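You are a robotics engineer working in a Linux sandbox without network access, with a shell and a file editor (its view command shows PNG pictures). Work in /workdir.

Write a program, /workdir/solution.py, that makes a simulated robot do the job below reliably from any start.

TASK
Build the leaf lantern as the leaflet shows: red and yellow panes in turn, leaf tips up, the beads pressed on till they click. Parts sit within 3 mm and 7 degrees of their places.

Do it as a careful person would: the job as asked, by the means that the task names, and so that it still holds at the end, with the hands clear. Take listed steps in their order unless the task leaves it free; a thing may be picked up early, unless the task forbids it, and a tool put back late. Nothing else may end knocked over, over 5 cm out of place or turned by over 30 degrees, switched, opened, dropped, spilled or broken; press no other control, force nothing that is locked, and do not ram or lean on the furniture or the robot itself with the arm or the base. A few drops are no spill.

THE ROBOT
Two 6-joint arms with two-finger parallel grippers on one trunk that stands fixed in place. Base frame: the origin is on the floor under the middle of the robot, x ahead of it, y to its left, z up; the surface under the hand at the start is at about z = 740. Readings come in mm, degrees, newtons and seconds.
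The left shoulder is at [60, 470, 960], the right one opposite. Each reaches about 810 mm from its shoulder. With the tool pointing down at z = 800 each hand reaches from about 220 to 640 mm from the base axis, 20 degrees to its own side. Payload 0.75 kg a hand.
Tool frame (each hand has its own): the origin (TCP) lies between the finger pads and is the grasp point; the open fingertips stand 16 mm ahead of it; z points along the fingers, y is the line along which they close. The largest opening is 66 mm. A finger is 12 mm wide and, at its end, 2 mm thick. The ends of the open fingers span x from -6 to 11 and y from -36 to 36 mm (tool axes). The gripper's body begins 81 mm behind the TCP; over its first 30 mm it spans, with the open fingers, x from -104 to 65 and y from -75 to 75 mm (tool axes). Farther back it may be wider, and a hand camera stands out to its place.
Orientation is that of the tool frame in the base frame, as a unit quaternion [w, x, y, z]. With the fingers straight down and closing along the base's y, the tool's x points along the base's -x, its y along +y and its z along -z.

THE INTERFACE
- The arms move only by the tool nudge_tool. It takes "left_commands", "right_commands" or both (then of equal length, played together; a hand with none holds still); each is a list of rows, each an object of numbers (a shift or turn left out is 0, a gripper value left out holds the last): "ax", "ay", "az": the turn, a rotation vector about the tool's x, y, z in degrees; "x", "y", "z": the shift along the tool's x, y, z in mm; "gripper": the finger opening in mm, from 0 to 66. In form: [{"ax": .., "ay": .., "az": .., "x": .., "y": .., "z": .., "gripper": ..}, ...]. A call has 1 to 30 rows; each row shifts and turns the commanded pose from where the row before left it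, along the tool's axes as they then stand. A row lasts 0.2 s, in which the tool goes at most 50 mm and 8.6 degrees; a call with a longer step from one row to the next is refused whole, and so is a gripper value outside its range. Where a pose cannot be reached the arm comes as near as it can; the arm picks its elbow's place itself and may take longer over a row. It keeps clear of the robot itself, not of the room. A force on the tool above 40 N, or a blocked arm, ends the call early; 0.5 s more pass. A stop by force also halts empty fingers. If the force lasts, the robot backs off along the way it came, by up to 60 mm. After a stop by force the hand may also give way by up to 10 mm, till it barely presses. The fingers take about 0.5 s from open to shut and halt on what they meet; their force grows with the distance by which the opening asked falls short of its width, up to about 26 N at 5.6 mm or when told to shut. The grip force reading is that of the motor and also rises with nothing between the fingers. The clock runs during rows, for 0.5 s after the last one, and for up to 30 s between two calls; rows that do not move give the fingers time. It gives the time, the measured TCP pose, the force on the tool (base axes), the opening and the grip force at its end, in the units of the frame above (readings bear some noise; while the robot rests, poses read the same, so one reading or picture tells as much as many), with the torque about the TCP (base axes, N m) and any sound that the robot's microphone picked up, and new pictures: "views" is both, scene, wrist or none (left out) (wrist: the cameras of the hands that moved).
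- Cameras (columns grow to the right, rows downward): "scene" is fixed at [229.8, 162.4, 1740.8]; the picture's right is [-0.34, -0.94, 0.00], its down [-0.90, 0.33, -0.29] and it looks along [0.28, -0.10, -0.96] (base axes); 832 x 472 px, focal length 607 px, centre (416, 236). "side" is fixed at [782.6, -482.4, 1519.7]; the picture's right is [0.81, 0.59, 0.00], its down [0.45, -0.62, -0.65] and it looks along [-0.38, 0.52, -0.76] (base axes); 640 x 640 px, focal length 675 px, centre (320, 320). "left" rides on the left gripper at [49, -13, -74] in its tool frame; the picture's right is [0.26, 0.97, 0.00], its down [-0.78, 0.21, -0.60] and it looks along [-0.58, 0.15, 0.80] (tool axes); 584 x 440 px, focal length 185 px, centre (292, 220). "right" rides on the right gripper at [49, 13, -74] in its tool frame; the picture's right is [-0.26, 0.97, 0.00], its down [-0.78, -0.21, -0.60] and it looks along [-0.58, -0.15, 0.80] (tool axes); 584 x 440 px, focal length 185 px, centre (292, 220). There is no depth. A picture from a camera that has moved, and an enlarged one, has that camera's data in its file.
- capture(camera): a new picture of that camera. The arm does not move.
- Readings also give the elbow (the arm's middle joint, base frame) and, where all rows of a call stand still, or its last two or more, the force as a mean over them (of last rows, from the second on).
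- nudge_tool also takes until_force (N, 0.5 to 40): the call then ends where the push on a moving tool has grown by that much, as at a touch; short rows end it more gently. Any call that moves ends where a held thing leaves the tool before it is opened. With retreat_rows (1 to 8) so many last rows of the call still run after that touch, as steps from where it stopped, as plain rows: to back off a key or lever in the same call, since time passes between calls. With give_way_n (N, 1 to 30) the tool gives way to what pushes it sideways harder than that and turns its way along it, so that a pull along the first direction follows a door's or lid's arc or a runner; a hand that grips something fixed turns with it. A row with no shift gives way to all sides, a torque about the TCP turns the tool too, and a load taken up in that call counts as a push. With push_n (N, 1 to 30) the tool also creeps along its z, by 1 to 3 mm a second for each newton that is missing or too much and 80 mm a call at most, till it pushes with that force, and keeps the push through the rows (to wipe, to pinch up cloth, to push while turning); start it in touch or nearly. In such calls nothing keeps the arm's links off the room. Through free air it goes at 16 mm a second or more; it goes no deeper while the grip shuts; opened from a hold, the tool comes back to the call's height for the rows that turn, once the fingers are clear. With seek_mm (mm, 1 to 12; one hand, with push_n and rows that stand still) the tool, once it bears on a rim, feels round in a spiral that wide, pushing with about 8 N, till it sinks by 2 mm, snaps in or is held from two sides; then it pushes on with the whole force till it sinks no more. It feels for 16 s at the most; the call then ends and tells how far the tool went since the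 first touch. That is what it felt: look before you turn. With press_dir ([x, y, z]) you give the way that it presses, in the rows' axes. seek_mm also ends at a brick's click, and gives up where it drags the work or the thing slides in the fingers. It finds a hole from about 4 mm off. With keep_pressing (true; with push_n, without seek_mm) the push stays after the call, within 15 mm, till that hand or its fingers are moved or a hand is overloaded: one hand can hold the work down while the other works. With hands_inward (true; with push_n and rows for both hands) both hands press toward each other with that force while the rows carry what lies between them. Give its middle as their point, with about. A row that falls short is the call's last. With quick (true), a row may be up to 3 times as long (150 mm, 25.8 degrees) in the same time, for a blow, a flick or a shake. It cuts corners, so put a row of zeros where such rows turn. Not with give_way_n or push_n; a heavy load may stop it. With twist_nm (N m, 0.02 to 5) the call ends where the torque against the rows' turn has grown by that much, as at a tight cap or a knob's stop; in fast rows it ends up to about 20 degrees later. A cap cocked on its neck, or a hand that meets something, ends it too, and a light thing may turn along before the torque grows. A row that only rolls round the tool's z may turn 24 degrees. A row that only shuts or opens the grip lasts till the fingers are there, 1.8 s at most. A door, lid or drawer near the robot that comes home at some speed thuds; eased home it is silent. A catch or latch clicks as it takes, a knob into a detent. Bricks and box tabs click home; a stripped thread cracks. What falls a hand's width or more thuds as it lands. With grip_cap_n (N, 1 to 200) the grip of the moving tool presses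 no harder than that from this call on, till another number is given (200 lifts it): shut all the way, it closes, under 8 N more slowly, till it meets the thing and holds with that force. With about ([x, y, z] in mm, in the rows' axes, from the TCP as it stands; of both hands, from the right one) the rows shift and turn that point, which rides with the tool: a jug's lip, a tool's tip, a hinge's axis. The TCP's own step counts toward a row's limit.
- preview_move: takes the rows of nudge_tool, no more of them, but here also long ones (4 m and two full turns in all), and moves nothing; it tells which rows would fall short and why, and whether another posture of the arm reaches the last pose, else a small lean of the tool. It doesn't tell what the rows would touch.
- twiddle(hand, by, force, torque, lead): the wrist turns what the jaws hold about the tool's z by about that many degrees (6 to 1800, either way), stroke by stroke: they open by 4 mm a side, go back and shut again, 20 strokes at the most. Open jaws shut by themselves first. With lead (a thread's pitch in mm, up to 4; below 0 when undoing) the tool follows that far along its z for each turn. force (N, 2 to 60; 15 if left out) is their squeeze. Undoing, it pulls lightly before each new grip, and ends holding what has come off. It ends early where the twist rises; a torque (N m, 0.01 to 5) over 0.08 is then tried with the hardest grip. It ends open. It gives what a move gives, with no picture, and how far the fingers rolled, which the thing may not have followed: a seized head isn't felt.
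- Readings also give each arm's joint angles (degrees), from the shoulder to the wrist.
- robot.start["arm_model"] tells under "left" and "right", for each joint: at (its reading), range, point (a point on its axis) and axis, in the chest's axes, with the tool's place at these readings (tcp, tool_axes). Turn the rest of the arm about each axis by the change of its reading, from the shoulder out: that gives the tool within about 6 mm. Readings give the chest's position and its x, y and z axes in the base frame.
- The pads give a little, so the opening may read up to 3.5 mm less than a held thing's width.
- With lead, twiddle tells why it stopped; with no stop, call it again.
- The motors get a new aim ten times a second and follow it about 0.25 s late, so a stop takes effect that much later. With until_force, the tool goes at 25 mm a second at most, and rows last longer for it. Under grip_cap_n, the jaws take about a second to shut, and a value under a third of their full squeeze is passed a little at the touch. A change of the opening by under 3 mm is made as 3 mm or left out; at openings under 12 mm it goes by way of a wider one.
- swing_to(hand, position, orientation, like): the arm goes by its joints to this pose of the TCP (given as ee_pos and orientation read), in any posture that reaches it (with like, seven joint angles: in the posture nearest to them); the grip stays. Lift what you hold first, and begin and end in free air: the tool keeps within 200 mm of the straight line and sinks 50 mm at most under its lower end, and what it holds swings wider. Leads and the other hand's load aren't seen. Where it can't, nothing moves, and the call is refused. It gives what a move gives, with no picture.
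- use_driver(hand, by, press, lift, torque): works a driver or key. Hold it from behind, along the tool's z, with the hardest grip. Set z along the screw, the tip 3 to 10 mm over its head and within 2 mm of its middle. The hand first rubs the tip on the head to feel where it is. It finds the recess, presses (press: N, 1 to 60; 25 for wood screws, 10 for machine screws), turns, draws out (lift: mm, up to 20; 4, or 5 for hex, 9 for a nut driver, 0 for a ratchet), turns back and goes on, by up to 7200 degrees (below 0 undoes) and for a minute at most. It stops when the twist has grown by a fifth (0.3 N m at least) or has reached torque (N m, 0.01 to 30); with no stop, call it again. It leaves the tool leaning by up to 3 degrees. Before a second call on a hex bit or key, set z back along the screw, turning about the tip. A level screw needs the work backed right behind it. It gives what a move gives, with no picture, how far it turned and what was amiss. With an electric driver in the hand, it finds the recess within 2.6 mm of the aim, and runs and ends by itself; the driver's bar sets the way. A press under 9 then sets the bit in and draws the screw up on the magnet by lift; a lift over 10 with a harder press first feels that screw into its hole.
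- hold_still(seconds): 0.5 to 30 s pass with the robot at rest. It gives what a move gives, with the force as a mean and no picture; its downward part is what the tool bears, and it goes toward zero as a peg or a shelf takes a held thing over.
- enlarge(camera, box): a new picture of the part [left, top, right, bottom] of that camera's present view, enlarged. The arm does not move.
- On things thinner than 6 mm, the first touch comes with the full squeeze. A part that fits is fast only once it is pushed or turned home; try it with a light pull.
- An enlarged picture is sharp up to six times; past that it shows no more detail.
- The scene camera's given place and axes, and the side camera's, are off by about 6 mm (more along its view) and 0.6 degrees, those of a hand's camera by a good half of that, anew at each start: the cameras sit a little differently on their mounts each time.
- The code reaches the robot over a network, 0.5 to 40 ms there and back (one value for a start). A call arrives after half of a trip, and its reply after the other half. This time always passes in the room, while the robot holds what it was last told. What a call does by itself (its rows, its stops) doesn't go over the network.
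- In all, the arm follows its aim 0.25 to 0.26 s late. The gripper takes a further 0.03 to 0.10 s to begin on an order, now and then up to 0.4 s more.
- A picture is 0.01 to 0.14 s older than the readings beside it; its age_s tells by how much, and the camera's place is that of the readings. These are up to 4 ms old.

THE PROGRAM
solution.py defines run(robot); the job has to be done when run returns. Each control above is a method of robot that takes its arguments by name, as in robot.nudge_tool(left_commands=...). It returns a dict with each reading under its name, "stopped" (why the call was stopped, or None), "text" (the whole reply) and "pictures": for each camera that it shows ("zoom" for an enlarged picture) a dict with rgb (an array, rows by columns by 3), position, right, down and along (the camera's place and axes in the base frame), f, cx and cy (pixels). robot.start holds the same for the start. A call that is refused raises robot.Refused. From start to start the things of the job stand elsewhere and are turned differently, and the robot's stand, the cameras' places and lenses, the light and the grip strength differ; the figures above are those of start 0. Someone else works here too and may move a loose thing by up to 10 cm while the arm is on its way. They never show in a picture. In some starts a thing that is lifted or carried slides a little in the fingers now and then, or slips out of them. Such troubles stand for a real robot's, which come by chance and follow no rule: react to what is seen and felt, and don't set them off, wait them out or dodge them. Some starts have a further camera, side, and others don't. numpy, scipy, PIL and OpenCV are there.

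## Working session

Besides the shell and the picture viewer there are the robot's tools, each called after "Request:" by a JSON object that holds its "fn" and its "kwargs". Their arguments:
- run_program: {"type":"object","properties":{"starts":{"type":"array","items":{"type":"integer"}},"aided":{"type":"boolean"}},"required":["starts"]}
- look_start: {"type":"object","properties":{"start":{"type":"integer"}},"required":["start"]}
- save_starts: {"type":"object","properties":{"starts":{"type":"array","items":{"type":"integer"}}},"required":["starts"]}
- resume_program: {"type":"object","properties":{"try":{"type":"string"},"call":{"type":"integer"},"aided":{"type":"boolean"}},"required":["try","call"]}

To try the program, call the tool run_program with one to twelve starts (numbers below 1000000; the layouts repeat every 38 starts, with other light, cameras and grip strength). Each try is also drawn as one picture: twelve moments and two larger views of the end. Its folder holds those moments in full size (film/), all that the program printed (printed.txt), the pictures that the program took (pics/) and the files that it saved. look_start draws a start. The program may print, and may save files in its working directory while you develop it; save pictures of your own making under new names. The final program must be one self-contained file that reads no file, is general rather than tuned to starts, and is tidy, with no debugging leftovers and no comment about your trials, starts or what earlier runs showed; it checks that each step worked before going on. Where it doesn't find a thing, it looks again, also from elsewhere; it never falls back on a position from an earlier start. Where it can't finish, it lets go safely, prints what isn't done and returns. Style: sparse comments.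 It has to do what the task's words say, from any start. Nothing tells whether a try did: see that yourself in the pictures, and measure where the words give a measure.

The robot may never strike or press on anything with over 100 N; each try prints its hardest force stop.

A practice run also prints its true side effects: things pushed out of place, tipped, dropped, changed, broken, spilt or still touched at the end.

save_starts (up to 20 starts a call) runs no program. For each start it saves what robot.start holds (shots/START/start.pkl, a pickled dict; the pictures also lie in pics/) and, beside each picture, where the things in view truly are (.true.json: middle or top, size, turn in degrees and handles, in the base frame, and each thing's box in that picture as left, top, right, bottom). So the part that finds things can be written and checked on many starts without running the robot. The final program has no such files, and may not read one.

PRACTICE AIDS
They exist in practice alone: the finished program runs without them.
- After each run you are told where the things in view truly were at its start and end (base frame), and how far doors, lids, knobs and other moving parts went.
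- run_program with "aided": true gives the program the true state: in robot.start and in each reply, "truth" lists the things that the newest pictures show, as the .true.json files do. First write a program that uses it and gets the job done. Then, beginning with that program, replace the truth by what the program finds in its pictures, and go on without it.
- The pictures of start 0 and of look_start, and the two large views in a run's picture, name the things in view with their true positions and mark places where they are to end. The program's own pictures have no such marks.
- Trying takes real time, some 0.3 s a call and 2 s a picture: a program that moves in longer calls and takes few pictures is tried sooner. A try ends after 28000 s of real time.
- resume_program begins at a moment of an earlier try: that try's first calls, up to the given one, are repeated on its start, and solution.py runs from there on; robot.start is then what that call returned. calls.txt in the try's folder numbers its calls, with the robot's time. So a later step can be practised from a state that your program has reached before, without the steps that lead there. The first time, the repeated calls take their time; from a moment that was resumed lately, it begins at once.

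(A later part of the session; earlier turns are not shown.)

```bash
cd /workdir; for s in 49 53 43 51 44 50; do echo == $s; grep -E '^(click) |TROUBLE|!!|Stopped|search|SHORT|SLID' runs/026_start$s/log.txt | cut -c1-160 | grep -v 'heard: snap$' | tail -30; grep -c press runs/026_start$s/log.txt;  grep 'T end' runs/026_start$s/log.txt | cut -c1-600; done
```

```text
== 49
click left ((0, 0, 15.8), 0, 30)
click left ((0, 0, 15.8), 0, 15)
click left ((0, 0, 15.8), 0, 15)
click left ((0, 0, 15.8), 0, 30)
click left ((0, 0, 15.8), 0, 0)
click left ((0, 0, 15.8), 0, 0)
click left ((0, 0, 15.8), 0, 0)
54
   T end base 481,91/-90/0 | be@150 r62 z125 t0 | pa@0 r54 z29 t0 | pa@121 r54 z29 t0 | pa@180 r54 z29 t0 | pa@241 r54 z29 t0 | pa@300 r54 z29 t0 | pa@60 r54 z29 t0 | po@150 r62 z16 t0 | po@210 r62 z16 t0 | po@271 r62 z16 t0 | po@30 r62 z16 t0 | po@330 r62 z16 t0 | po@91 r62 z16 t0 | ro@0 r0 z119 t0
== 53
click left ((0, 0, 15.8), 0, 15)
click left ((0, 0, 15.8), 0, 0)
click left ((0, 0, 15.8), 0, 0)
  !! None heard: pop
click left ((0, 0, 15.8), 0, 0)
  !! None heard: thud
click left ((0, 0, 15.8), 0, 0)
  TROUBLE the bead is not in its place
  search bead []
click left ((0, 0, 15.8), 0, 15)
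click left ((0, 0, 15.8), 0, 0)
click left ((0, 0, 15.8), 0, 0)
49
   T end base 482,191/-90/0 | be@29 r62 z125 t0 | pa@120 r53 z29 t0 | pa@180 r54 z29 t0 | pa@240 r54 z29 t0 | pa@300 r54 z29 t0 | pa@359 r54 z29 t0 | pa@61 r53 z29 t0 | po@150 r62 z16 t0 | po@210 r62 z16 t0 | po@270 r62 z16 t0 | po@29 r62 z16 t0 | po@329 r62 z16 t0 | po@90 r62 z16 t0 | ro@0 r0 z119 t0
== 43
click right ((0, 0, 15.8), 0, 30)
  TROUBLE the bead is not home
click right ((0, 0, 15.8), 0, 30)
  TROUBLE the bead is not where it was
  search bead []
click right ((0, 0, 15.8), 0, 30)
click right ((0, 0, 15.8), 0, 42)
click left ((0, 0, 15.8), 0, 30)
click left ((0, 0, 15.8), 0, 42)
click right ((0, 0, 15.8), 0, 15)
click right ((0, 0, 15.8), 0, 0)
click right ((0, 0, 15.8), 0, 15)
click right ((0, 0, 15.8), 0, 30)
click left ((0, 0, 15.8), 0, 15)
96
   T end base 481,-10/-89/0 | be@91 r61 z125 t0 | pa@0 r54 z29 t0 | pa@121 r52 z29 t0 | pa@181 r53 z29 t0 | pa@241 r54 z29 t0 | pa@301 r55 z29 t0 | pa@61 r53 z29 t0 | po@151 r62 z16 t0 | po@211 r62 z16 t0 | po@271 r63 z16 t0 | po@30 r62 z16 t0 | po@330 r62 z16 t0 | po@91 r61 z16 t0 | ro@270 r1 z119 t0
== 51
click right ((0, 0, 15.8), 0, 30)
click right ((0, 0, 15.8), 0, 15)
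click left ((0, 0, 15.8), 0, 30)
click left ((0, 0, 15.8), 0, 42)
click right ((0, 0, 15.8), 0, 30)
click right ((0, 0, 15.8), 0, 30)
click left ((0, 0, 15.8), 0, 0)
click right ((0, 0, 15.8), 0, 15)
click left ((0, 0, 15.8), 0, 0)
click right ((0, 0, 15.8), 0, 0)
click right ((0, 0, 15.8), 0, 0)
83
   T end base 432,-10/-90/0 | be@330 r62 z125 t0 | pa@121 r54 z29 t0 | pa@181 r54 z29 t0 | pa@239 r55 z29 t0 | pa@299 r54 z29 t0 | pa@359 r53 z29 t0 | pa@61 r53 z29 t0 | po@151 r62 z16 t0 | po@211 r63 z16 t0 | po@270 r63 z16 t0 | po@30 r61 z16 t0 | po@330 r62 z16 t0 | po@90 r61 z16 t0 | ro@0 r0 z119 t0
== 44
  TROUBLE the post does not go in
  !! stopped in row 5 (left hand): the held thing left the tool; the commanded pose is now the measured one stopped in row 5 (left hand): the held thing left th
  TROUBLE the pane slipped out of the fingers
  search pane []
click left ((0, 0, 15.8), 0, 15)
click left ((0, 0, 15.8), 0, 30)
click left ((0, 0, 15.8), 0, 0)
click left ((0, 0, 15.8), 0, 15)
click left ((0, 0, 15.8), 0, 0)
click left ((0, 0, 15.8), 0, 0)
click left ((0, 0, 15.8), 0, 0)
45
   T end base 482,140/-90/0 | be@30 r61 z125 t0 | pa@0 r53 z29 t0 | pa@121 r55 z29 t0 | pa@180 r54 z29 t0 | pa@240 r54 z29 t0 | pa@299 r54 z29 t0 | pa@61 r53 z29 t0 | po@150 r62 z16 t0 | po@210 r62 z16 t0 | po@270 r62 z16 t0 | po@30 r61 z16 t0 | po@330 r61 z16 t0 | po@91 r62 z16 t0 | ro@0 r0 z119 t0
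== 50
click left ((0, 0, 15.8), 0, 30)
click right ((0, 0, 15.8), 0, 15)
click right ((0, 0, 15.8), 0, 15)
click left ((0, 0, 15.8), 0, 15)
click left ((0, 0, 15.8), 0, 0)
click left ((0, 0, 15.8), 0, 0)
42
   T end base 431,41/-90/0 | be@270 r62 z125 t0 | pa@120 r54 z29 t0 | pa@180 r53 z29 t0 | pa@240 r53 z29 t0 | pa@300 r54 z29 t0 | pa@359 r54 z29 t0 | pa@59 r54 z29 t0 | po@150 r61 z16 t0 | po@210 r62 z16 t0 | po@270 r62 z16 t0 | po@30 r62 z16 t0 | po@329 r63 z16 t0 | po@90 r62 z16 t0 | ro@0 r0 z119 t0
```

```bash
cd /workdir; for s in 53; do echo == $s; awk '/^bead/{f=1} f' runs/026_start$s/log.txt | grep -E '^(click|bead) |TROUBLE|!!|Stopped|search|SHORT|SLID|press|home|over|grip' | cut -c1-190 ; done
```

```text
== 53
bead 5 from [ 316.03 -149.98   -0.  ] 2.6 [('take', 'l', ((0, 0, 7.9), 0, 30), 0), ('fit', 'l', ((0, 0, 7.9), 0, 30), 0)]
bead 5 from [ 316.33 -150.19    0.  ] 2.6 [('take', 'l', ((0, 0, 7.9), 0, 30), 0), ('fit', 'l', ((0, 0, 7.9), 0, 30), 0)]
  grip left 14.5 1.02 [ 0.93  0.31 -0.03 -0.21  0.12 -0.09]
bead 5 from [ 315.41 -150.95   16.3 ] 1.2 [('fit', 'l', ((0, 0, 7.9), 0, 30), 1)]
  hover [-0.01 -0.4  12.64  0.38  0.02  0.12] 0.88
  home [-1.18  1.23  2.03  0.15  0.23  0.1 ] [-5.   2.6 -0.7] 4
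click left ((0, 0, 15.8), 0, 15)
  over 0.52 [0.08 0.3  4.63]
  press 3 0 [0.31 0.25 1.73] 5.0 10.1 1.4 []
  press 6 0 [-0.1   0.3   1.53] 2.4 9.6 1.0 []
  press 9 0 [-0.51  0.42  1.12] 2.5 10.0 0.7 []
  press 12 0 [-1.29  1.12  0.55] 3.2 15.0 0.8 []
  press 15 0 [-1.07  1.76  0.45] 2.1 17.6 0.2 []
  press 15 -5 [-7.28  5.83  1.18] 4.6 19.7 -2.2 []
  press 15 5 [-2.83  2.27  0.7 ] -0.8 14.3 -1.3 []
  press 15 0 [-4.2   3.31  0.49] 3.3 18.2 -1.1 []
  press 20 0 [-5.25  4.05  0.78] 3.8 22.5 -0.5 []
  press 20 -5 [-8.79  6.93  1.07] 7.9 25.2 -0.6 []
  press 20 5 [-2.8   2.34  0.52] -1.3 17.4 -0.1 []
  press 20 0 [-4.05  3.24  0.28] 4.0 22.8 0.7 []
click left ((0, 0, 15.8), 0, 0)
  over 0.28 [0.03 0.17 4.84]
  press 3 0 [-0.53  0.23  3.13] -4.2 -0.9 -5.1 []
  press 6 0 [-5.69  2.87  1.05] 7.3 6.1 -2.0 []
  press 9 0 [-3.97  1.56  1.28] 0.5 6.4 -3.8 []
  press 12 0 [-4.98  1.71  0.94] 2.9 7.4 -3.8 []
  press 15 0 [-6.09  3.01  0.16] 7.4 15.2 -0.7 []
  press 15 -5 [-8.2   4.69  0.47] 1.4 14.2 -5.4 []
  press 15 5 [-2.7   1.04  0.71] 0.9 11.5 -3.4 []
  !! None heard: snap
  press 15 0 [-5.78  2.82 -0.34] 3.3 12.1 -3.2 ['heard: snap']
bead 4 from [587.42 -48.45   0.  ] 4.4 [('take', 'r', ((0, 0, 7.9), 0, 45), 0), ('fit', 'r', ((0, 0, 7.9), 0, 45), 0)]
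bead 4 from [587.38 -48.59   0.  ] 4.4 [('take', 'r', ((0, 0, 7.9), 0, 45), 0), ('fit', 'r', ((0, 0, 7.9), 0, 45), 0)]
  grip right 14.5 1.07 [-0.41  0.67  0.2   0.03  0.48  0.31]
bead 4 from [590.21 -47.3   17.01] 2.0 [('fit', 'r', ((0, 0, 7.9), 0, 45), 1)]
  hover [-0.19 -0.04 12.28 -0.1   0.14  0.06] 0.44
  hover [ 0.23 -0.05 12.73 -0.22  0.04 -0.11] 0.61
  home [-0.55  0.36  1.28 -0.01  0.19  0.  ] [ 2.7  3.3 -1.9] 4
click left ((0, 0, 15.8), 0, 0)
  over 1.11 [-0.51  0.42  4.98]
  press 3 0 [0.69 1.28 0.87] 7.2 6.7 3.0 []
  press 6 0 [1.98 0.39 1.21] -5.1 2.4 -2.7 []
  press 9 0 [-3.46  4.25  1.22] -4.1 4.6 -7.7 []
  press 12 0 [-6.34  6.83  1.48] 5.5 10.6 -5.9 []
  press 15 0 [-6.12  7.14  1.4 ] 1.9 11.9 -6.7 []
  !! None heard: pop
  press 15 -5 [-8.28  9.92  1.55] 14.0 15.9 -2.5 ['heard: pop']
  press 15 5 [1.54 2.43 0.6 ] -6.2 9.1 -5.5 ['heard: pop']
  !! None heard: snap
  press 15 0 [-4.27  5.77 -0.06] 7.3 13.6 -2.5 ['heard: pop', 'heard: snap']
bead 3 from [507.04 -34.52   0.  ] 4.3 [('take', 'r', ((0, 0, 7.9), 0, 45), 0), ('fit', 'r', ((0, 0, 7.9), 0, 45), 0)]
bead 3 from [507.28 -34.77   0.  ] 4.3 [('take', 'r', ((0, 0, 7.9), 0, 45), 0), ('fit', 'r', ((0, 0, 7.9), 0, 45), 0)]
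  grip right 14.5 0.82 [-0.7   0.14 -0.46 -0.11 -0.07 -0.32]
bead 3 from [508.12 -34.54  14.14] 1.9 [('fit', 'r', ((0, 0, 7.9), 0, 45), 1)]
  hover [ 0.36 -0.19 11.07 -0.16  0.38  0.13] 0.91
  home [ 1.81 -0.69  3.48 -0.01 -0.12  0.17] [-0.6  0.5  0.6] 4
click left ((0, 0, 15.8), 0, 0)
  over 0.71 [0.15 0.4  4.71]
  press 3 0 [0.56 0.25 0.99] -2.6 3.4 -3.9 []
  press 6 0 [-3.44  3.45  0.93] 2.3 9.4 -4.4 []
  !! None heard: snap
  press 9 0 [-5.09  4.17  0.12] 1.8 13.0 -5.3 ['heard: snap']
bead 1 from [479.3  -69.68   0.  ] 4.6 [('take', 'l', ((0, 0, 7.9), 0, 45), 0), ('fit', 'l', ((0, 0, 7.9), 0, 45), 0)]
bead 1 from [479.39 -69.79   0.  ] 4.8 [('take', 'l', ((0, 0, 7.9), 0, 45), 0), ('fit', 'l', ((0, 0, 7.9), 0, 45), 0)]
  grip left 14.3 1.05 [ 1.17 -0.34  0.36 -0.3   0.33  0.16]
bead 1 from [480.13 -69.92  17.88] 2.4 [('fit', 'l', ((0, 0, 7.9), 0, 45), 1)]
  hover [ 0.05  0.09 11.99 -0.09  0.01  0.1 ] 0.22
  hover [ 0.19  0.68 11.75 -0.13 -0.01  0.24] 1.56
  hover [-0.37  0.97 11.55  0.68  0.14 -0.27] 1.23
  home [ 0.94  3.12  4.52  0.19 -0.36  0.06] [ 7.6 -0.5  0.2] 4
  !! None heard: thud
click left ((0, 0, 15.8), 0, 0)
  over 0.56 [0.14 0.3  4.56]
  press 3 0 [-0.14  0.15 -0.82] 2.4 1.2 -0.4 ['heard: thud']
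  press 6 0 [-1.63  0.85 -2.52] 1.2 1.6 -1.7 ['heard: thud']
  press 9 0 [-4.57  2.53 -7.24] 0.2 0.9 -3.7 ['heard: thud']
  TROUBLE the bead is not in its place
  search bead []
bead 1 from [503.82 299.07  -0.  ] 2.2 [('take', 'l', ((0, 0, 7.9), 0, 15), 0), ('fit', 'l', ((0, 0, 7.9), 0, 15), 0)]
bead 1 from [504.   299.06   0.  ] 2.2 [('take', 'l', ((0, 0, 7.9), 0, 15), 0), ('fit', 'l', ((0, 0, 7.9), 0, 15), 0)]
  grip left 14.6 0.66 [-0.25 -0.09  0.75  0.04 -0.27  0.14]
bead 1 from [502.67 300.79  18.62] 0.7 [('fit', 'l', ((0, 0, 7.9), 0, 15), 1)]
  hover [ 0.27  0.74 13.76  0.13  0.28  0.06] 1.74
  home [ 0.47  1.27  4.35  0.16 -0.15  0.16] [ 4.1 -1.4 -1. ] 4
click left ((0, 0, 15.8), 0, 15)
  over 0.87 [-0.52 -0.09  4.59]
  press 3 0 [-0.5   0.86  2.31] 1.8 4.7 -0.8 []
  press 6 0 [-1.82  1.8   1.73] 1.6 9.6 -1.8 []
  press 9 0 [-3.29  2.88  1.31] 0.5 14.2 -3.6 []
  press 12 0 [-5.78  4.45  1.29] 4.1 16.9 -2.8 []
  press 15 0 [-6.14  5.43  0.95] 3.5 19.4 -2.5 []
  press 15 -5 [-10.14   8.94   0.77] 5.5 23.1 -4.2 []
  !! None heard: snap
  press 15 5 [-4.51  5.22  0.89] -1.4 15.5 -3.8 ['heard: snap']
bead 0 from [ 418.31 -119.79    0.  ] 4.8 [('take', 'l', ((0, 0, 7.9), 0, 45), 0), ('fit', 'l', ((0, 0, 7.9), 0, 45), 0)]
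bead 0 from [ 418.44 -120.05    0.  ] 4.7 [('take', 'l', ((0, 0, 7.9), 0, 45), 0), ('fit', 'l', ((0, 0, 7.9), 0, 45), 0)]
  grip left 14.5 0.46 [-0.24 -0.26 -0.41  0.31 -0.03  0.12]
bead 0 from [ 420.14 -118.15   15.13] 2.3 [('fit', 'l', ((0, 0, 7.9), 0, 45), 1)]
  hover [ 0.27  0.12 11.73 -0.14  0.07  0.02] 0.65
  hover [ 1.03  0.24 12.46  0.23 -0.    0.02] 2.35
  hover [-0.35  0.61 12.18  0.06 -0.05 -0.11] 0.46
  hover [ 0.39 -0.74 12.25  0.21  0.19 -0.07] 0.74
  home [ 0.23 -0.72  2.58 -0.06  0.04 -0.05] [ 6.4 -0.7 -0.5] 4
click left ((0, 0, 15.8), 0, 0)
  over 1.2 [0.01 0.5  6.81]
  press 3 0 [0.44 1.76 1.61] -4.9 1.4 -5.5 []
  press 6 0 [-3.27  4.01  1.23] 5.8 10.0 -3.5 []
  press 9 0 [-3.45  4.1   1.23] 0.7 10.0 -5.2 []
  !! None heard: snap
  press 12 0 [-4.63  4.95  0.65] 5.6 14.1 -3.3 ['heard: snap']
bead 2 from [ 517.2  -135.91    0.  ] 6.7 [('take', 'r', ((0, 0, 7.9), 0, 0), 0), ('rest', 'r', ((0, 0, 7.9), 0, 0), 0), ('take', 'l', ((0, 0, 7.9), 0, 0), 0), ('fit', 'l', ((0, 0, 7.9), 0, 
bead 2 from [ 517.57 -135.99    0.  ] 6.7 [('take', 'r', ((0, 0, 7.9), 0, 0), 0), ('rest', 'r', ((0, 0, 7.9), 0, 0), 0), ('take', 'l', ((0, 0, 7.9), 0, 0), 0), ('fit', 'l', ((0, 0, 7.9), 0, 
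  grip right 14.6 0.75 [0.51 0.36 0.69 0.28 0.3  0.12]
bead 2 from [ 518.08 -135.98   17.19] 6.4 [('rest', 'r', ((0, 0, 7.9), 0, 0), 1), ('take', 'l', ((0, 0, 7.9), 0, 0), 0), ('fit', 'l', ((0, 0, 7.9), 0, 0), 0)]
bead 2 from [321.39  12.62   0.  ] 0.9 [('take', 'l', ((0, 0, 7.9), 0, 0), 0), ('fit', 'l', ((0, 0, 7.9), 0, 0), 0)]
bead 2 from [321.33  11.91   0.  ] 0.9 [('take', 'l', ((0, 0, 7.9), 0, 0), 0), ('fit', 'l', ((0, 0, 7.9), 0, 0), 0)]
  grip left 14.5 0.75 [ 0.09 -0.57  0.67 -0.02 -0.31 -0.18]
bead 2 from [323.22  13.33  13.66] 0.5 [('fit', 'l', ((0, 0, 7.9), 0, 0), 1)]
  hover [ 0.24  0.16 12.51 -0.17  0.23 -0.06] 0.65
  home [ 0.46 -0.58  1.2  -0.22 -0.03 -0.13] [-2.6  2.2  0.4] 2
click left ((0, 0, 15.8), 0, 0)
  over 0.37 [-0.03  0.22  4.56]
  press 3 0 [-0.43  0.25  0.8 ] 2.1 9.4 -0.7 []
  press 6 0 [-1.15  0.88  0.88] 2.6 11.2 -0.9 []
  press 9 0 [-1.5   1.37  0.64] 4.8 14.1 0.3 []
  !! None heard: snap
  press 12 0 [-1.71  1.27 -0.08] 2.6 13.0 0.1 ['heard: snap']
```

```bash
cd /workdir; ls -dt runs/* | head -40 | tr '\n' ' '; echo; for r in $(ls -dt runs/* | sed -n 10,24p); do echo == $r $(grep -c '^  press' $r/log.txt) $(grep -c '^click' $r/log.txt) $(grep -c '^bead' $r/log.txt); done
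```

```text
runs/027_start38 runs/026_start44 runs/026_start43 runs/026_start53 runs/026_start51 runs/026_start49 runs/026_start50 runs/026_start38 runs/026_start40 runs/025_start46 runs/025_start40 runs/025_start48 runs/025_start49 runs/025_start51 runs/025_start38 runs/025_start43 runs/025_start53 runs/024_start38 runs/024_start83 runs/024_start46 runs/024_start85 runs/024_start53 runs/024_start49 runs/023_start47 runs/023_start54 runs/023_start45 runs/023_start42 runs/022_start11 runs/021_start7 runs/021_start16 runs/021_start11 runs/020_start9 runs/019_start4 runs/018_start8 runs/018_start4 runs/018_start9 runs/017_start4 runs/016_start15 runs/016_start11 runs/016_start8 
== runs/025_start46 82 13 18
== runs/025_start40 0 0 0
== runs/025_start48 66 12 21
== runs/025_start49 24 4 6
== runs/025_start51 54 8 9
== runs/025_start38 32 5 6
== runs/025_start43 0 0 0
== runs/025_start53 0 0 0
== runs/024_start38 31 0 22
== runs/024_start83 32 0 26
== runs/024_start46 12 0 18
== runs/024_start85 23 0 18
== runs/024_start53 5 0 36
== runs/024_start49 0 0 2
== runs/023_start47 0 0 0
```

```bash
cd /workdir; for r in 024_start38 024_start83 024_start46 024_start85 024_start53; do echo == $r;  awk '/^bead/{f=1} f' runs/$r/log.txt | grep -E "^(click) |TROUBLE|!!|Stopped|search|SHORT|SLID|press|home|over|^bead.*\[\('fit" | cut -c1-130 ; done | head -150
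```

```text
== 024_start38
bead 5 from [ 361.68 -231.79   14.51] 3.4 [('fit', 'r', ((0, 0, 7.9), 0, 60), 1)]
  hover [-1.52  0.43  9.45 -0.22  0.34 -0.33] 3.51
  hover [-1.42  1.13 13.44 -0.29 -0.33 -0.24] 4.04
  hover [-0.82  0.78 12.88  0.06  0.1  -0.1 ] 1.14
  hover [ 0.13 -1.19  8.85 -0.14  0.03 -0.36] 2.62
  press 1 [-1.52  0.26  1.01] [-5.81 -4.26  1.4 ] []
  press 3 [-1.35  0.81  0.72] [-1.19 -1.39  6.43] []
  press 5 [-0.77  0.53  0.69] [-0.21 -0.79  9.28] []
  press 8 [-1.43 -0.11 -0.02] [-4.66 -4.27 13.09] []
  !! None heard: snap
  press 11 [-0.62 -1.28 -2.57] [ 1.63  0.49 15.77] ['heard: snap']
  home [-0.77 -1.29 -2.57 -0.08  1.06  0.53] [ 1.63  0.49 15.77] 0
bead 4 from [ 636.9  -237.87   14.98] 2.2 [('fit', 'r', ((0, 0, 7.9), 0, 30), 1)]
  hover [-0.71  0.67  8.92  0.41  0.46  0.13] 2.56
  press 1 [-1.56  0.97  4.75] [2.79 3.17 1.18] []
  press 3 [-1.4  -0.71  0.7 ] [-1.43 -2.36  5.21] []
  press 5 [-1.26 -1.35  0.34] [-5.52 -6.03  6.98] []
  press 8 [-1.37 -1.88  0.01] [-3.96 -4.97 10.62] []
  press 11 [-1.01 -2.04 -1.08] [ 0.66 -0.61 14.62] []
  !! None heard: snap
  press 15 [ 0.09 -1.53 -2.03] [ 3.43  3.05 19.47] ['heard: snap']
  home [-0.09 -1.66 -2.02 -0.9   1.33  0.01] [ 3.43  3.05 19.47] 0
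bead 0 from [373.53  10.61  18.27] 1.2 [('fit', 'l', ((0, 0, 7.9), 0, 15), 1)]
  hover [-0.01  0.18 12.48  0.4  -0.2   0.14] 0.66
  press 1 [-0.56  0.73  1.39] [ 1.6  -1.11  3.44] []
  press 3 [-0.26  0.51  0.88] [-1.4   1.78  4.79] []
  press 5 [-0.75  0.87  0.88] [ 3.02 -1.5  10.19] []
  press 8 [-1.66  1.23 -1.61] [-3.8   3.11 10.65] []
  press 11 [-2.12  1.72 -6.37] [-5.64  3.99 11.1 ] []
  press 15 [-1.32  1.31 -6.74] [-5.57  4.48 14.88] []
  !! None heard: snap
  press 20 [-1.09  1.29 -7.15] [ 5.72 -3.   23.46] ['heard: snap']
  home [-1.31  1.48 -7.14  1.35  1.56  0.27] [ 5.72 -3.   23.46] 0
bead 3 from [ 565.8  -205.6    15.47] 1.6 [('fit', 'r', ((0, 0, 7.9), 0, 30), 1)]
  hover [-0.12 -0.35 11.59  0.37 -0.02 -0.07] 0.83
  press 1 [-0.4   0.32  0.62] [5.86 6.62 6.66] []
  press 3 [-0.28  0.03  0.41] [ 2.95  3.44 10.17] []
  press 5 [-1.44 -1.41 -0.41] [-2.69 -3.56 10.45] []
  press 8 [-2.28 -2.74 -1.21] [ 0.58  0.21 12.14] []
  press 11 [-1.98 -1.71 -1.9 ] [-4.17 -5.6  14.59] []
  !! None heard: snap
  press 15 [-1.03 -2.41 -2.76] [-4.34 -6.26 17.78] ['heard: snap']
  home [-1.22 -2.61 -2.75 -1.45  1.37  0.31] [-4.34 -6.26 17.78] 0
bead 1 from [373.85  10.96  19.09] 0.8 [('fit', 'l', ((0, 0, 7.9), 0, 0), 1)]
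  hover [ 0.21  0.35 11.66  0.16  0.11  0.28] 0.92
  press 1 [ 0.41 -0.07  1.77] [ 4.31 -2.77  1.21] []
  press 3 [-0.64  0.17  0.79] [-1.31  1.65  5.8 ] []
  press 5 [-0.43  0.06  0.49] [ 0.57 -0.21 10.08] []
  press 8 [-0.    0.27 -0.53] [ 0.59 -0.75 12.29] []
  press 11 [-1.91  1.24 -4.75] [-3.95  3.14 11.4 ] []
  press 15 [-0.93  0.26 -4.94] [-5.03  3.55 14.98] []
  press 20 [-0.69  0.06 -5.04] [-1.79  1.38 19.8 ] []
  TROUBLE a bead does not click
bead 1 from [517.36 162.15 142.36] 2.7 [('fit', 'l', ((0, 0, 7.9), 0, 0), 1)]
  hover [ 0.03 -0.2  10.46  0.09 -0.11 -0.03] 1.29
  TROUBLE the bead does not go in
Stopped: the hands have no way to fit a bead.
  !! stopped in row 4 (left hand): the force on the tool changed by as much as was asked; the commanded pose now lies on the row's
  !! stopped in row 3 (left hand): the force on the tool changed by as much as was asked; the commanded pose now lies on the row's
== 024_start83
bead 5 from [299.79 -79.83  18.26] 1.6 [('fit', 'l', ((0, 0, 7.9), 0, 15), 1)]
  hover [ 0.6  -0.7  16.85 -0.47 -0.07 -0.18] 4.04
  press 1 [ 1.22 -0.55  0.82] [ 5.25 -4.91  5.97] []
  press 3 [0.25 0.18 0.6 ] [ 4.34 -4.15 10.21] []
  press 5 [-1.17  1.44  0.63] [-4.74  4.65  7.24] []
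  press 8 [-1.31  1.48  0.14] [ 2.47 -1.9  12.94] []
  press 11 [-1.66  2.18 -1.91] [-4.13  4.2  12.54] []
  !! None heard: snap
  press 15 [-0.97  0.98 -2.6 ] [-4.81  3.8  16.15] ['heard: snap']
  home [-1.08  1.1  -2.6   0.84  0.83 -0.28] [-4.81  3.8  16.15] 0
bead 4 from [344.01 -77.1   21.82] 1.3 [('fit', 'l', ((0, 0, 7.9), 0, 15), 1)]
  hover [ 1.28 -0.05  9.81  0.09  0.64 -0.04] 2.85
  press 1 [ 1.1  -0.52  3.13] [ 3.03 -3.3   1.22] []
  press 3 [-0.26  1.19  0.96] [-1.45  1.42  7.54] []
  press 5 [-0.85  0.99  0.56] [ 0.39 -0.44 11.55] []
  press 8 [-1.09  0.99  0.06] [-0.87  1.13 12.09] []
  press 11 [-1.93  2.22 -1.08] [-0.43  0.2  13.49] []
  press 15 [-1.91  2.23 -2.74] [-3.43  3.85 15.31] []
  !! None heard: snap
  press 20 [-1.63  1.37 -3.23] [-2.1   2.58 20.16] ['heard: snap']
  home [-1.8   1.55 -3.23  1.31  1.2  -0.21] [-2.1   2.58 20.16] 0
  TROUBLE the bead is not where it was
  search bead []
bead 0 from [362.04 -30.62  17.01] 1.1 [('fit', 'l', ((0, 0, 7.9), 0, 15), 1)]
  hover [ 0.47  0.07 11.26  0.3   0.55 -0.04] 1.07
  hover [-0.1   0.44 11.96 -0.13 -0.05 -0.27] 1.01
  press 1 [ 0.4  -0.07  1.03] [ 0.92 -0.62  1.28] []
  press 3 [ 0.42 -0.5   0.51] [ 3.77 -1.75 10.15] []
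  press 5 [-0.92  1.05 -0.99] [ 5.43 -3.7  14.13] []
  press 8 [-2.77  2.34 -1.13] [-3.86  2.89 10.29] []
  press 11 [-1.64  1.24 -2.5 ] [-2.29  2.28 13.77] []
  !! None heard: snap
  press 15 [-1.59  2.06 -3.98] [-2.92  2.34 15.58] ['heard: snap']
  home [-1.73  2.19 -3.98  0.94  1.05  0.17] [-2.92  2.34 15.58] 0
bead 3 from [ 312.18 -217.57   17.01] 1.7 [('fit', 'r', ((0, 0, 7.9), 0, 30), 1)]
  hover [-0.16  0.27 11.89  0.25 -0.12  0.14] 0.69
  press 1 [-0.99  1.45  0.78] [3.68 4.41 6.03] []
  press 3 [-0.93  0.36  0.96] [ 3.85  5.67 11.17] []
  press 5 [-1.58 -0.86  0.26] [ 0.38  1.3  12.95] []
  press 8 [-1.92 -3.01 -0.11] [-2.59 -3.07 13.6 ] []
  !! None heard: snap
  press 11 [-2.18 -3.92 -1.51] [-0.62 -0.65 16.02] ['heard: snap']
  home [-2.26 -4.03 -1.5  -0.8   0.58  0.33] [-0.62 -0.65 16.02] 0
bead 2 from [ 314.66 -311.73   13.83] 3.3 [('fit', 'r', ((0, 0, 7.9), 0, 60), 1)]
  hover [-0.43 -0.13 10.76  0.19 -0.21 -0.24] 1.04
  hover [-0.96 -0.73  9.31 -0.01  0.    0.23] 2.68
  hover [-0.73  0.56 11.01  0.29 -0.07  0.18] 0.82
  hover [-0.55 -0.19 11.57 -0.04  0.22 -0.16] 1.81
  hover [ 0.05  0.75 10.95 -0.01 -0.07  0.21] 1.1
  press 1 [0.63 0.63 0.87] [2.07 6.8  6.35] []
  press 3 [-0.01 -0.74  1.15] [ 2.62  5.57 11.62] []
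  press 5 [ 0.06 -2.08  0.9 ] [ 0.24  0.76 13.11] []
  !! None heard: snap
  press 8 [ 0.22 -1.31  0.3 ] [-1.49 -4.99 14.86] ['heard: snap']
  home [ 0.29 -1.39  0.3  -0.61 -0.53  0.11] [-1.49 -4.99 14.86] 0
bead 1 from [329.42  -0.62  26.22] 4.4 [('fit', 'l', ((0, 0, 7.9), 0, -45), 1)]
  hover [ 0.3   0.09 13.35  0.03  0.36  0.01] 1.12
  press 1 [-0.35 -1.08  2.36] [ 3.47 -0.12  5.93] []
  press 3 [-0.15 -1.15  2.24] [0.56 0.35 6.85] []
  press 5 [ 0.13 -1.06  1.83] [ 0.59 -0.19 11.46] []
  !! None heard: snap
  press 8 [ 0.25 -0.69 -0.29] [ 0.18 -0.12 13.14] ['heard: snap']
  home [ 0.21 -0.71 -0.29 -0.15  0.22  0.34] [ 0.18 -0.12 13.14] 0
== 024_start46
bead 0 from [373.42  12.36  18.29] 2.7 [('fit', 'l', ((0, 0, 7.9), 0, 45), 1)]
  hover [ 0.32 -0.06 12.44 -0.6   0.36 -0.53] 1.25
  press 1 [ 2.02 -1.22  1.18] [ 4.14 -3.87  4.99] []
  press 3 [0.11 0.21 0.92] [ 4.89 -4.11  9.69] []
  press 5 [-1.08  1.4   0.9 ] [ 4.69 -3.38 11.99] []
  !! None heard: snap
  press 8 [-2.8   1.81  0.27] [ 1.79 -1.31 13.76] ['heard: snap']
  home [-2.88  1.86  0.27  0.37  0.59 -0.16] [ 1.79 -1.31 13.76] 0
bead 5 from [ 651.67 -291.89   13.32] 2.2 [('fit', 'r', ((0, 0, 7.9), 0, 30), 1)]
  hover [ 0.17  0.36 12.19  0.05 -0.41 -0.12] 0.89
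  hover [-0.37 -0.71  8.54 -0.03  0.08  0.11] 2.89
  hover [-0.63  0.98 11.93  0.17  0.09  0.27] 1.31
  hover [-0.77  0.82 13.54  0.6   0.43  0.77] 3.92
  hover [ 0.81  0.35 11.41 -0.11  0.14  0.02] 0.93
  press 1 [0.35 0.67 0.15] [6.81 5.26 5.92] []
  press 3 [-0.07 -0.05 -0.27] [0.76 0.41 9.13] []
  press 5 [-0.87 -1.23 -0.39] [-0.62 -0.77 11.19] []
  !! None heard: snap
  press 8 [-1.78 -1.46 -1.12] [ 4.42  2.29 11.81] ['heard: snap']
  home [-1.87 -1.52 -1.12 -0.47  0.62  0.02] [ 4.42  2.29 11.81] 0
bead 1 from [ 471.71 -216.94   14.99] 2.6 [('fit', 'r', ((0, 0, 7.9), 0, 45), 1)]
  hover [-0.31 -0.28 10.9   0.25  0.36  0.05] 0.92
  press 1 [-0.75 -0.31  1.73] [-0.62 -0.87  0.45] []
  press 3 [-0.29 -1.4   1.12] [-2.83 -3.62  5.72] []
  press 5 [-0.61 -1.38  0.8 ] [-2.25 -3.51  9.69] []
```

```bash
cd /workdir; for r in 025_start46 025_start48 025_start51 025_start38; do echo == $r;  awk '/^bead/{f=1} f' runs/$r/log.txt | grep -E "^(click) |TROUBLE|Stopped|press|  over" | cut -c1-100 | sed 's/heard: //' ; done | head -190
```

```text
== 025_start46
click right ((0, 0, 15.8), 0, 42)
  over 0.66 [0.35 0.4  4.05]
  press 2 [-0.37 -0.19  3.62] [-3.38 -3.15  4.16] []
  press 5 [-1.59 -1.68  2.68] [-3.49 -3.54  9.65] []
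  press 8 [-0.76 -1.2   2.27] [-2.52 -3.12 13.46] []
  press 11 [-0.99 -1.43  2.16] [-2.6  -2.57 16.4 ] []
  press 15 [-1.01 -1.66  1.91] [-5.66 -5.31 19.  ] []
  press 20 [-1.65 -2.43  1.61] [-5.29 -5.42 22.87] []
  press 25 [-2.06 -2.72  1.48] [-6.77 -6.7  27.57] []
click left ((0, 0, 15.8), 0, 42)
  over 0.55 [0.32 0.31 4.18]
  press 2 [-0.64  0.83  3.98] [-5.06  4.14  3.04] []
  press 5 [-0.4   0.76  3.67] [-2.41  2.17  9.56] []
  press 8 [-0.25  1.47  3.05] [-2.56  2.66 12.7 ] []
  press 11 [-0.35  1.79  2.51] [ 2.47 -1.48 17.48] ['snap']
click right ((0, 0, 15.8), 0, 30)
  over 0.64 [ 0.17 -0.27  3.03]
  press 2 [ 0.22 -0.32  2.63] [6.29 4.64 8.64] []
  press 5 [-2.04 -1.61  1.45] [-3.77 -3.09  7.8 ] []
  press 8 [-1.8  -1.62  1.24] [-5.46 -5.12 10.83] []
  press 11 [-1.02 -1.48  1.24] [-2.62 -2.72 15.19] []
  press 15 [-1.27 -1.25  1.06] [-4.19 -3.64 18.34] []
  press 20 [-1.62 -1.83  0.81] [-5.91 -5.71 20.18] []
  press 25 [-1.65 -1.88  0.61] [-6.97 -6.57 25.38] []
click right ((0, 0, 15.8), 0, 42)
  over 0.9 [-0.18  0.7   4.81]
  press 2 [-0.38 -0.33  2.94] [1.34 1.44 5.62] []
  press 5 [-0.81 -0.72  1.93] [ 0.96  1.64 11.79] []
  press 8 [-1.38 -1.72  1.79] [-1.17 -0.72 13.04] []
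  press 11 [-1.28 -1.89  1.54] [-0.71  0.59 15.48] []
  press 15 [-1.29 -2.36  1.4 ] [-2.52 -2.63 18.66] []
  press 20 [-1.87 -2.89  1.25] [-3.48 -3.18 22.54] []
  press 25 [-1.45 -3.53  1.08] [-5.35 -4.75 26.04] []
click left ((0, 0, 15.8), 0, 52)
  over 1.0 [0.13 0.33 2.5 ]
  press 2 [-1.89 -0.21  2.36] [-5.48  4.78  2.58] ['snap']
click right ((0, 0, 15.8), 0, 42)
  over 1.04 [-0.1  -0.83  3.76]
  press 2 [ 0.5  -1.03  3.27] [-0.3  -0.8   4.84] []
  press 5 [-0.75 -1.44  2.55] [ 2.02  1.64 10.6 ] []
  press 8 [-0.41 -1.9   1.89] [-3.69 -4.61 12.75] []
  press 11 [-0.73 -2.12  1.75] [-3.21 -4.65 15.26] []
  press 15 [-1.19 -2.34  1.63] [-0.71 -1.91 19.85] []
  press 20 [-2.14 -2.54  1.48] [-4.03 -5.93 22.57] []
  press 25 [-2.59 -3.    1.31] [-4.24 -6.25 27.32] []
click left ((0, 0, 15.8), 0, 30)
  over 0.66 [-0.34  0.41  3.06]
  press 2 [ 0.69 -0.19  2.26] [ 3.32 -2.65  7.59] []
  press 5 [0.06 0.24 1.31] [ 1.29 -0.78 12.86] []
  press 8 [-0.7   0.87  1.57] [-0.4   0.02 14.77] []
  press 11 [-2.42  2.16  1.43] [-0.12  0.16 16.79] []
  press 15 [-1.73  1.74  1.41] [-3.08  2.26 19.11] []
  press 20 [-1.76  2.39  1.09] [-1.8   2.15 24.41] []
  press 25 [-2.42  2.83  1.11] [-4.56  4.33 26.54] []
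click left ((0, 0, 15.8), 0, 42)
  over 1.04 [0.82 0.14 4.78]
  press 2 [1.84 2.02 3.36] [ 0.46 -0.46  2.2 ] []
  press 5 [1.29 2.33 2.8 ] [-0.71  1.58  9.2 ] []
  press 8 [0.84 2.91 2.  ] [-2.47  3.26 12.67] []
  press 11 [-0.    3.45  2.  ] [-1.33  2.79 15.81] []
  press 15 [0.05 2.74 2.19] [-2.58  3.84 18.81] []
  press 20 [-0.26  3.35  2.07] [ 0.41  1.97 22.95] []
  press 25 [0.17 2.97 1.88] [-2.26  5.13 27.86] ['snap']
click right ((0, 0, 15.8), 0, 30)
  over 0.55 [-0.43 -0.09  3.89]
  press 2 [0.74 0.07 2.57] [-0.63 -0.98  3.95] []
  press 5 [ 0.3  -0.97  1.18] [ 2.38  2.55 12.67] []
  press 8 [-0.28 -2.11  0.77] [-1.71 -2.51 14.67] []
  press 11 [-2.53 -2.49  0.84] [-2.65 -4.01 14.94] []
  press 15 [-2.32 -2.81  0.63] [-2.68 -3.95 18.24] []
  press 20 [-1.95 -2.51  0.47] [-3.72 -4.78 22.42] []
  press 25 [-1.79 -2.53  0.26] [-4.56 -6.31 26.28] []
click right ((0, 0, 15.8), 0, 42)
  over 1.02 [0.64 0.23 5.53]
  press 2 [0.62 0.24 2.98] [1.85 3.53 6.52] []
  press 5 [ 0.82 -0.22  1.91] [ 0.6   2.39 12.59] []
  press 8 [ 0.03 -0.66  1.59] [ 0.45  2.09 15.44] []
  press 11 [-0.42 -1.73  1.57] [-1.58 -0.47 17.73] []
  press 15 [-1.16 -3.02  1.65] [-2.   -1.47 18.69] []
  press 20 [-1.3  -3.01  1.47] [-3.11 -4.15 21.92] []
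  press 25 [-1.75 -2.66  1.24] [-3.31 -4.09 26.03] []
click left ((0, 0, 15.8), 0, 30)
  over 0.89 [ 0.49 -0.52  3.63]
  press 2 [ 0.04 -0.8   2.09] [ 1.52 -1.91  8.42] []
  press 5 [-0.47  0.63  1.68] [-0.41  0.68  9.66] []
  press 8 [-1.84  2.02  1.6 ] [-1.38  1.61 12.74] []
  press 11 [-1.19  1.83  1.44] [-2.16  2.6  15.5 ] []
  press 15 [-1.7   1.72  1.35] [-2.33  3.21 19.01] []
  press 20 [-1.4   1.99  1.28] [-2.89  4.01 23.23] []
  press 25 [-1.84  2.21  1.04] [-3.37  4.26 27.73] ['snap']
click right ((0, 0, 15.8), 0, 15)
  over 1.11 [ 0.1  -0.22  2.34]
  press 2 [ 0.37 -0.13  1.24] [5.39 4.69 9.29] []
  press 5 [-0.92 -1.34  0.46] [-1.17 -1.02  8.61] []
  press 8 [-0.87 -1.91  0.09] [-4.95 -4.16 11.89] []
  press 11 [-0.55 -2.15  0.  ] [-3.21 -3.2  15.14] []
  press 15 [-0.18 -1.69 -0.21] [-5.63 -5.38 17.88] []
  press 20 [-0.41 -1.66 -0.73] [-5.96 -5.09 21.24] []
  press 25 [ 0.36 -0.58 -1.04] [ 0.   -0.81 27.59] ['snap']
click right ((0, 0, 15.8), 0, 15)
  over 0.42 [ 0.33 -0.01  3.63]
  press 2 [ 1.06 -0.15  1.99] [3.82 4.29 9.08] []
  press 5 [ 0.06 -1.4   0.81] [ 4.    4.15 13.57] []
  press 8 [-1.23 -2.66  0.95] [-2.61 -3.18 12.5 ] []
  press 11 [-1.09 -2.23  0.78] [-3.74 -4.02 14.63] []
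  press 15 [-0.68 -1.82  0.72] [-3.74 -4.3  17.48] []
  press 20 [-0.63 -1.4   0.45] [-3.61 -4.69 21.89] []
  press 25 [-0.45 -1.51 -0.14] [-4.03 -5.09 25.23] ['snap']
== 025_start48
click left ((0, 0, 15.8), 0, 15)
  over 0.26 [0.15 0.15 3.91]
  press 2 [0.49 0.07 1.07] [ 2.74 -2.31  6.64] []
  press 5 [-0.99  0.63  0.17] [ 0.83 -0.55 12.89] []
  press 8 [-1.88  1.32  0.08] [-0.58  0.66 13.43] []
  press 11 [-1.74  1.05  0.05] [-4.07  3.69 14.78] []
  press 15 [-1.09  1.31 -0.29] [-4.53  3.75 17.3 ] []
  press 20 [-1.01  1.63 -0.5 ] [-3.69  2.87 22.  ] []
  press 25 [-0.99  1.68 -0.66] [-2.82  2.4  25.82] ['snap']
click left ((0, 0, 15.8), 0, 15)
  over 1.05 [-0.37  0.53  2.42]
  press 2 [-1.74  0.35  1.54] [-2.02  1.98  0.96] []
  press 5 [-1.62  0.74  1.04] [-1.54  1.01  8.12] []
  press 8 [-1.38  0.53 -0.12] [-5.23  4.21 11.12] []
  press 11 [-1.28  0.63 -0.21] [-2.13  1.53 15.08] []
  press 15 [-0.6  -0.09 -0.35] [-4.87  3.72 17.75] []
  press 20 [-1.16  0.21 -0.49] [-5.97  4.51 21.74] []
  press 25 [-0.84  0.19 -0.57] [-7.25  5.67 25.23] []
click left ((0, 0, 15.8), 0, 30)
  over 0.61 [0.31 0.29 3.08]
  press 2 [0.59 0.13 2.12] [ 1.31 -1.28  4.83] []
  press 5 [-0.44  0.71  1.31] [-1.49  1.49  8.96] []
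  press 8 [-0.97  1.16  1.12] [ 0.37  0.64 13.12] []
  press 11 [-2.02  1.66  1.14] [-1.51  1.33 14.89] []
  press 15 [-3.2   2.57  1.23] [-1.57  2.25 18.98] []
  press 20 [-1.87  2.36  0.91] [-2.17  2.81 22.93] []
  press 25 [-2.44  2.41  0.82] [-0.73  1.31 28.42] []
click right ((0, 0, 15.8), 0, 52)
  over 0.9 [0.38 0.61 5.31]
  press 2 [ 1.83 -0.23  3.58] [4.99 6.07 8.28] []
  press 5 [ 0.7  -1.44  3.29] [ 1.51  1.34 12.43] []
  press 8 [-1.14 -1.77  2.7 ] [-2.96 -4.17 14.43] []
  press 11 [-0.66 -2.05  2.51] [-5.34 -6.57 16.18] []
  press 15 [-1.31 -2.64  2.32] [-4.79 -6.22 19.92] []
  press 20 [-1.81 -3.47  2.14] [-6.18 -7.84 23.82] []
  press 25 [-2.   -2.71  1.77] [-7.22 -9.54 28.42] []
click left ((0, 0, 15.8), 0, 15)
  over 0.98 [-0.5  -0.18  5.46]
  press 2 [-1.2   0.18  0.66] [ 1.45 -1.06  1.86] ['snap']
click left ((0, 0, 15.8), 0, 15)
  over 0.97 [-0.47 -0.16  2.54]
  press 2 [-0.91  0.16  1.74] [ 0.22 -0.35  2.12] []
  press 5 [-0.93  0.67  1.17] [-1.83  1.75  8.55] []
  press 8 [-1.57  1.35  0.33] [-3.94  3.9  12.7 ] []
  press 11 [-0.9   1.08  0.04] [-4.13  4.41 15.06] []
  press 15 [-0.6   1.2  -0.16] [-1.57  1.5  20.68] []
  press 20 [-0.73  1.18 -0.21] [-4.8   4.63 22.07] []
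  press 25 [-1.47  1.52 -0.16] [-4.21  4.44 25.08] []
click right ((0, 0, 15.8), 0, 42)
  over 0.87 [-0.47  0.51  4.57]
  press 2 [-1.41  0.69  3.23] [-1.46 -1.46  4.47] []
  press 5 [-2.29  0.21  2.22] [-2.21 -2.63  9.82] []
  press 8 [-0.96 -0.52  1.99] [-4.25 -4.67 13.91] []
  press 11 [-1.72 -0.93  1.8 ] [-2.29 -2.12 19.04] []
  press 15 [-1.54 -1.69  1.68] [-4.43 -4.83 19.8 ] []
  press 20 [-2.56 -2.69  1.18] [-4.18 -4.47 24.86] []
  press 25 [-2.63 -3.97  1.08] [-5.16 -4.85 28.96] []
click left ((0, 0, 15.8), 0, 30)
  over 0.96 [ 0.09 -0.76  3.48]
  press 2 [-0.43  0.72  1.99] [0.24 0.19 5.35] []
  press 5 [-2.01  2.04  0.81] [-0.92  1.33 10.61] []
  press 8 [-1.71  1.86  0.7 ] [-2.8   3.17 13.2 ] []
  press 11 [-1.47  1.86  0.57] [-2.19  2.68 14.98] []
  press 15 [-1.48  1.7   0.46] [-2.47  2.68 19.42] []
  press 20 [-1.92  2.14  0.46] [-2.69  3.45 22.56] []
  press 25 [-2.66  2.71  0.25] [-2.07  2.27 28.13] []
click right ((0, 0, 15.8), 0, 52)
  over 0.68 [ 0.24 -0.48  4.1 ]
  press 2 [-1.09  0.08  4.01] [-3.54 -6.78  3.15] []
  press 5 [-0.54  0.29  3.53] [-2.   -2.86  9.48] []
  press 8 [-0.2   0.2   2.87] [-2.06 -2.   12.68] []
  press 11 [-0.7  -0.26  2.48] [-3.82 -4.76 15.41] []
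  press 15 [-0.56 -1.07  1.53] [-2.42 -1.73 19.22] []
  press 20 [-0.99 -1.04  1.45] [-4.95 -5.46 23.14] []
  press 25 [-0.1  -1.12  1.4 ] [-6.7  -8.05 26.59] ['snap']
click left ((0, 0, 15.8), 0, 0)
  over 0.81 [ 0.45 -0.46  4.97]
  press 2 [ 1.52 -0.46  1.29] [ 1.39 -1.1   1.62] []
  press 5 [ 1.39 -0.01  0.55] [ 0.63 -0.08 10.81] []
  press 8 [ 0.62 -0.15 -0.55] [ 3.38 -2.22 16.13] ['snap']
```

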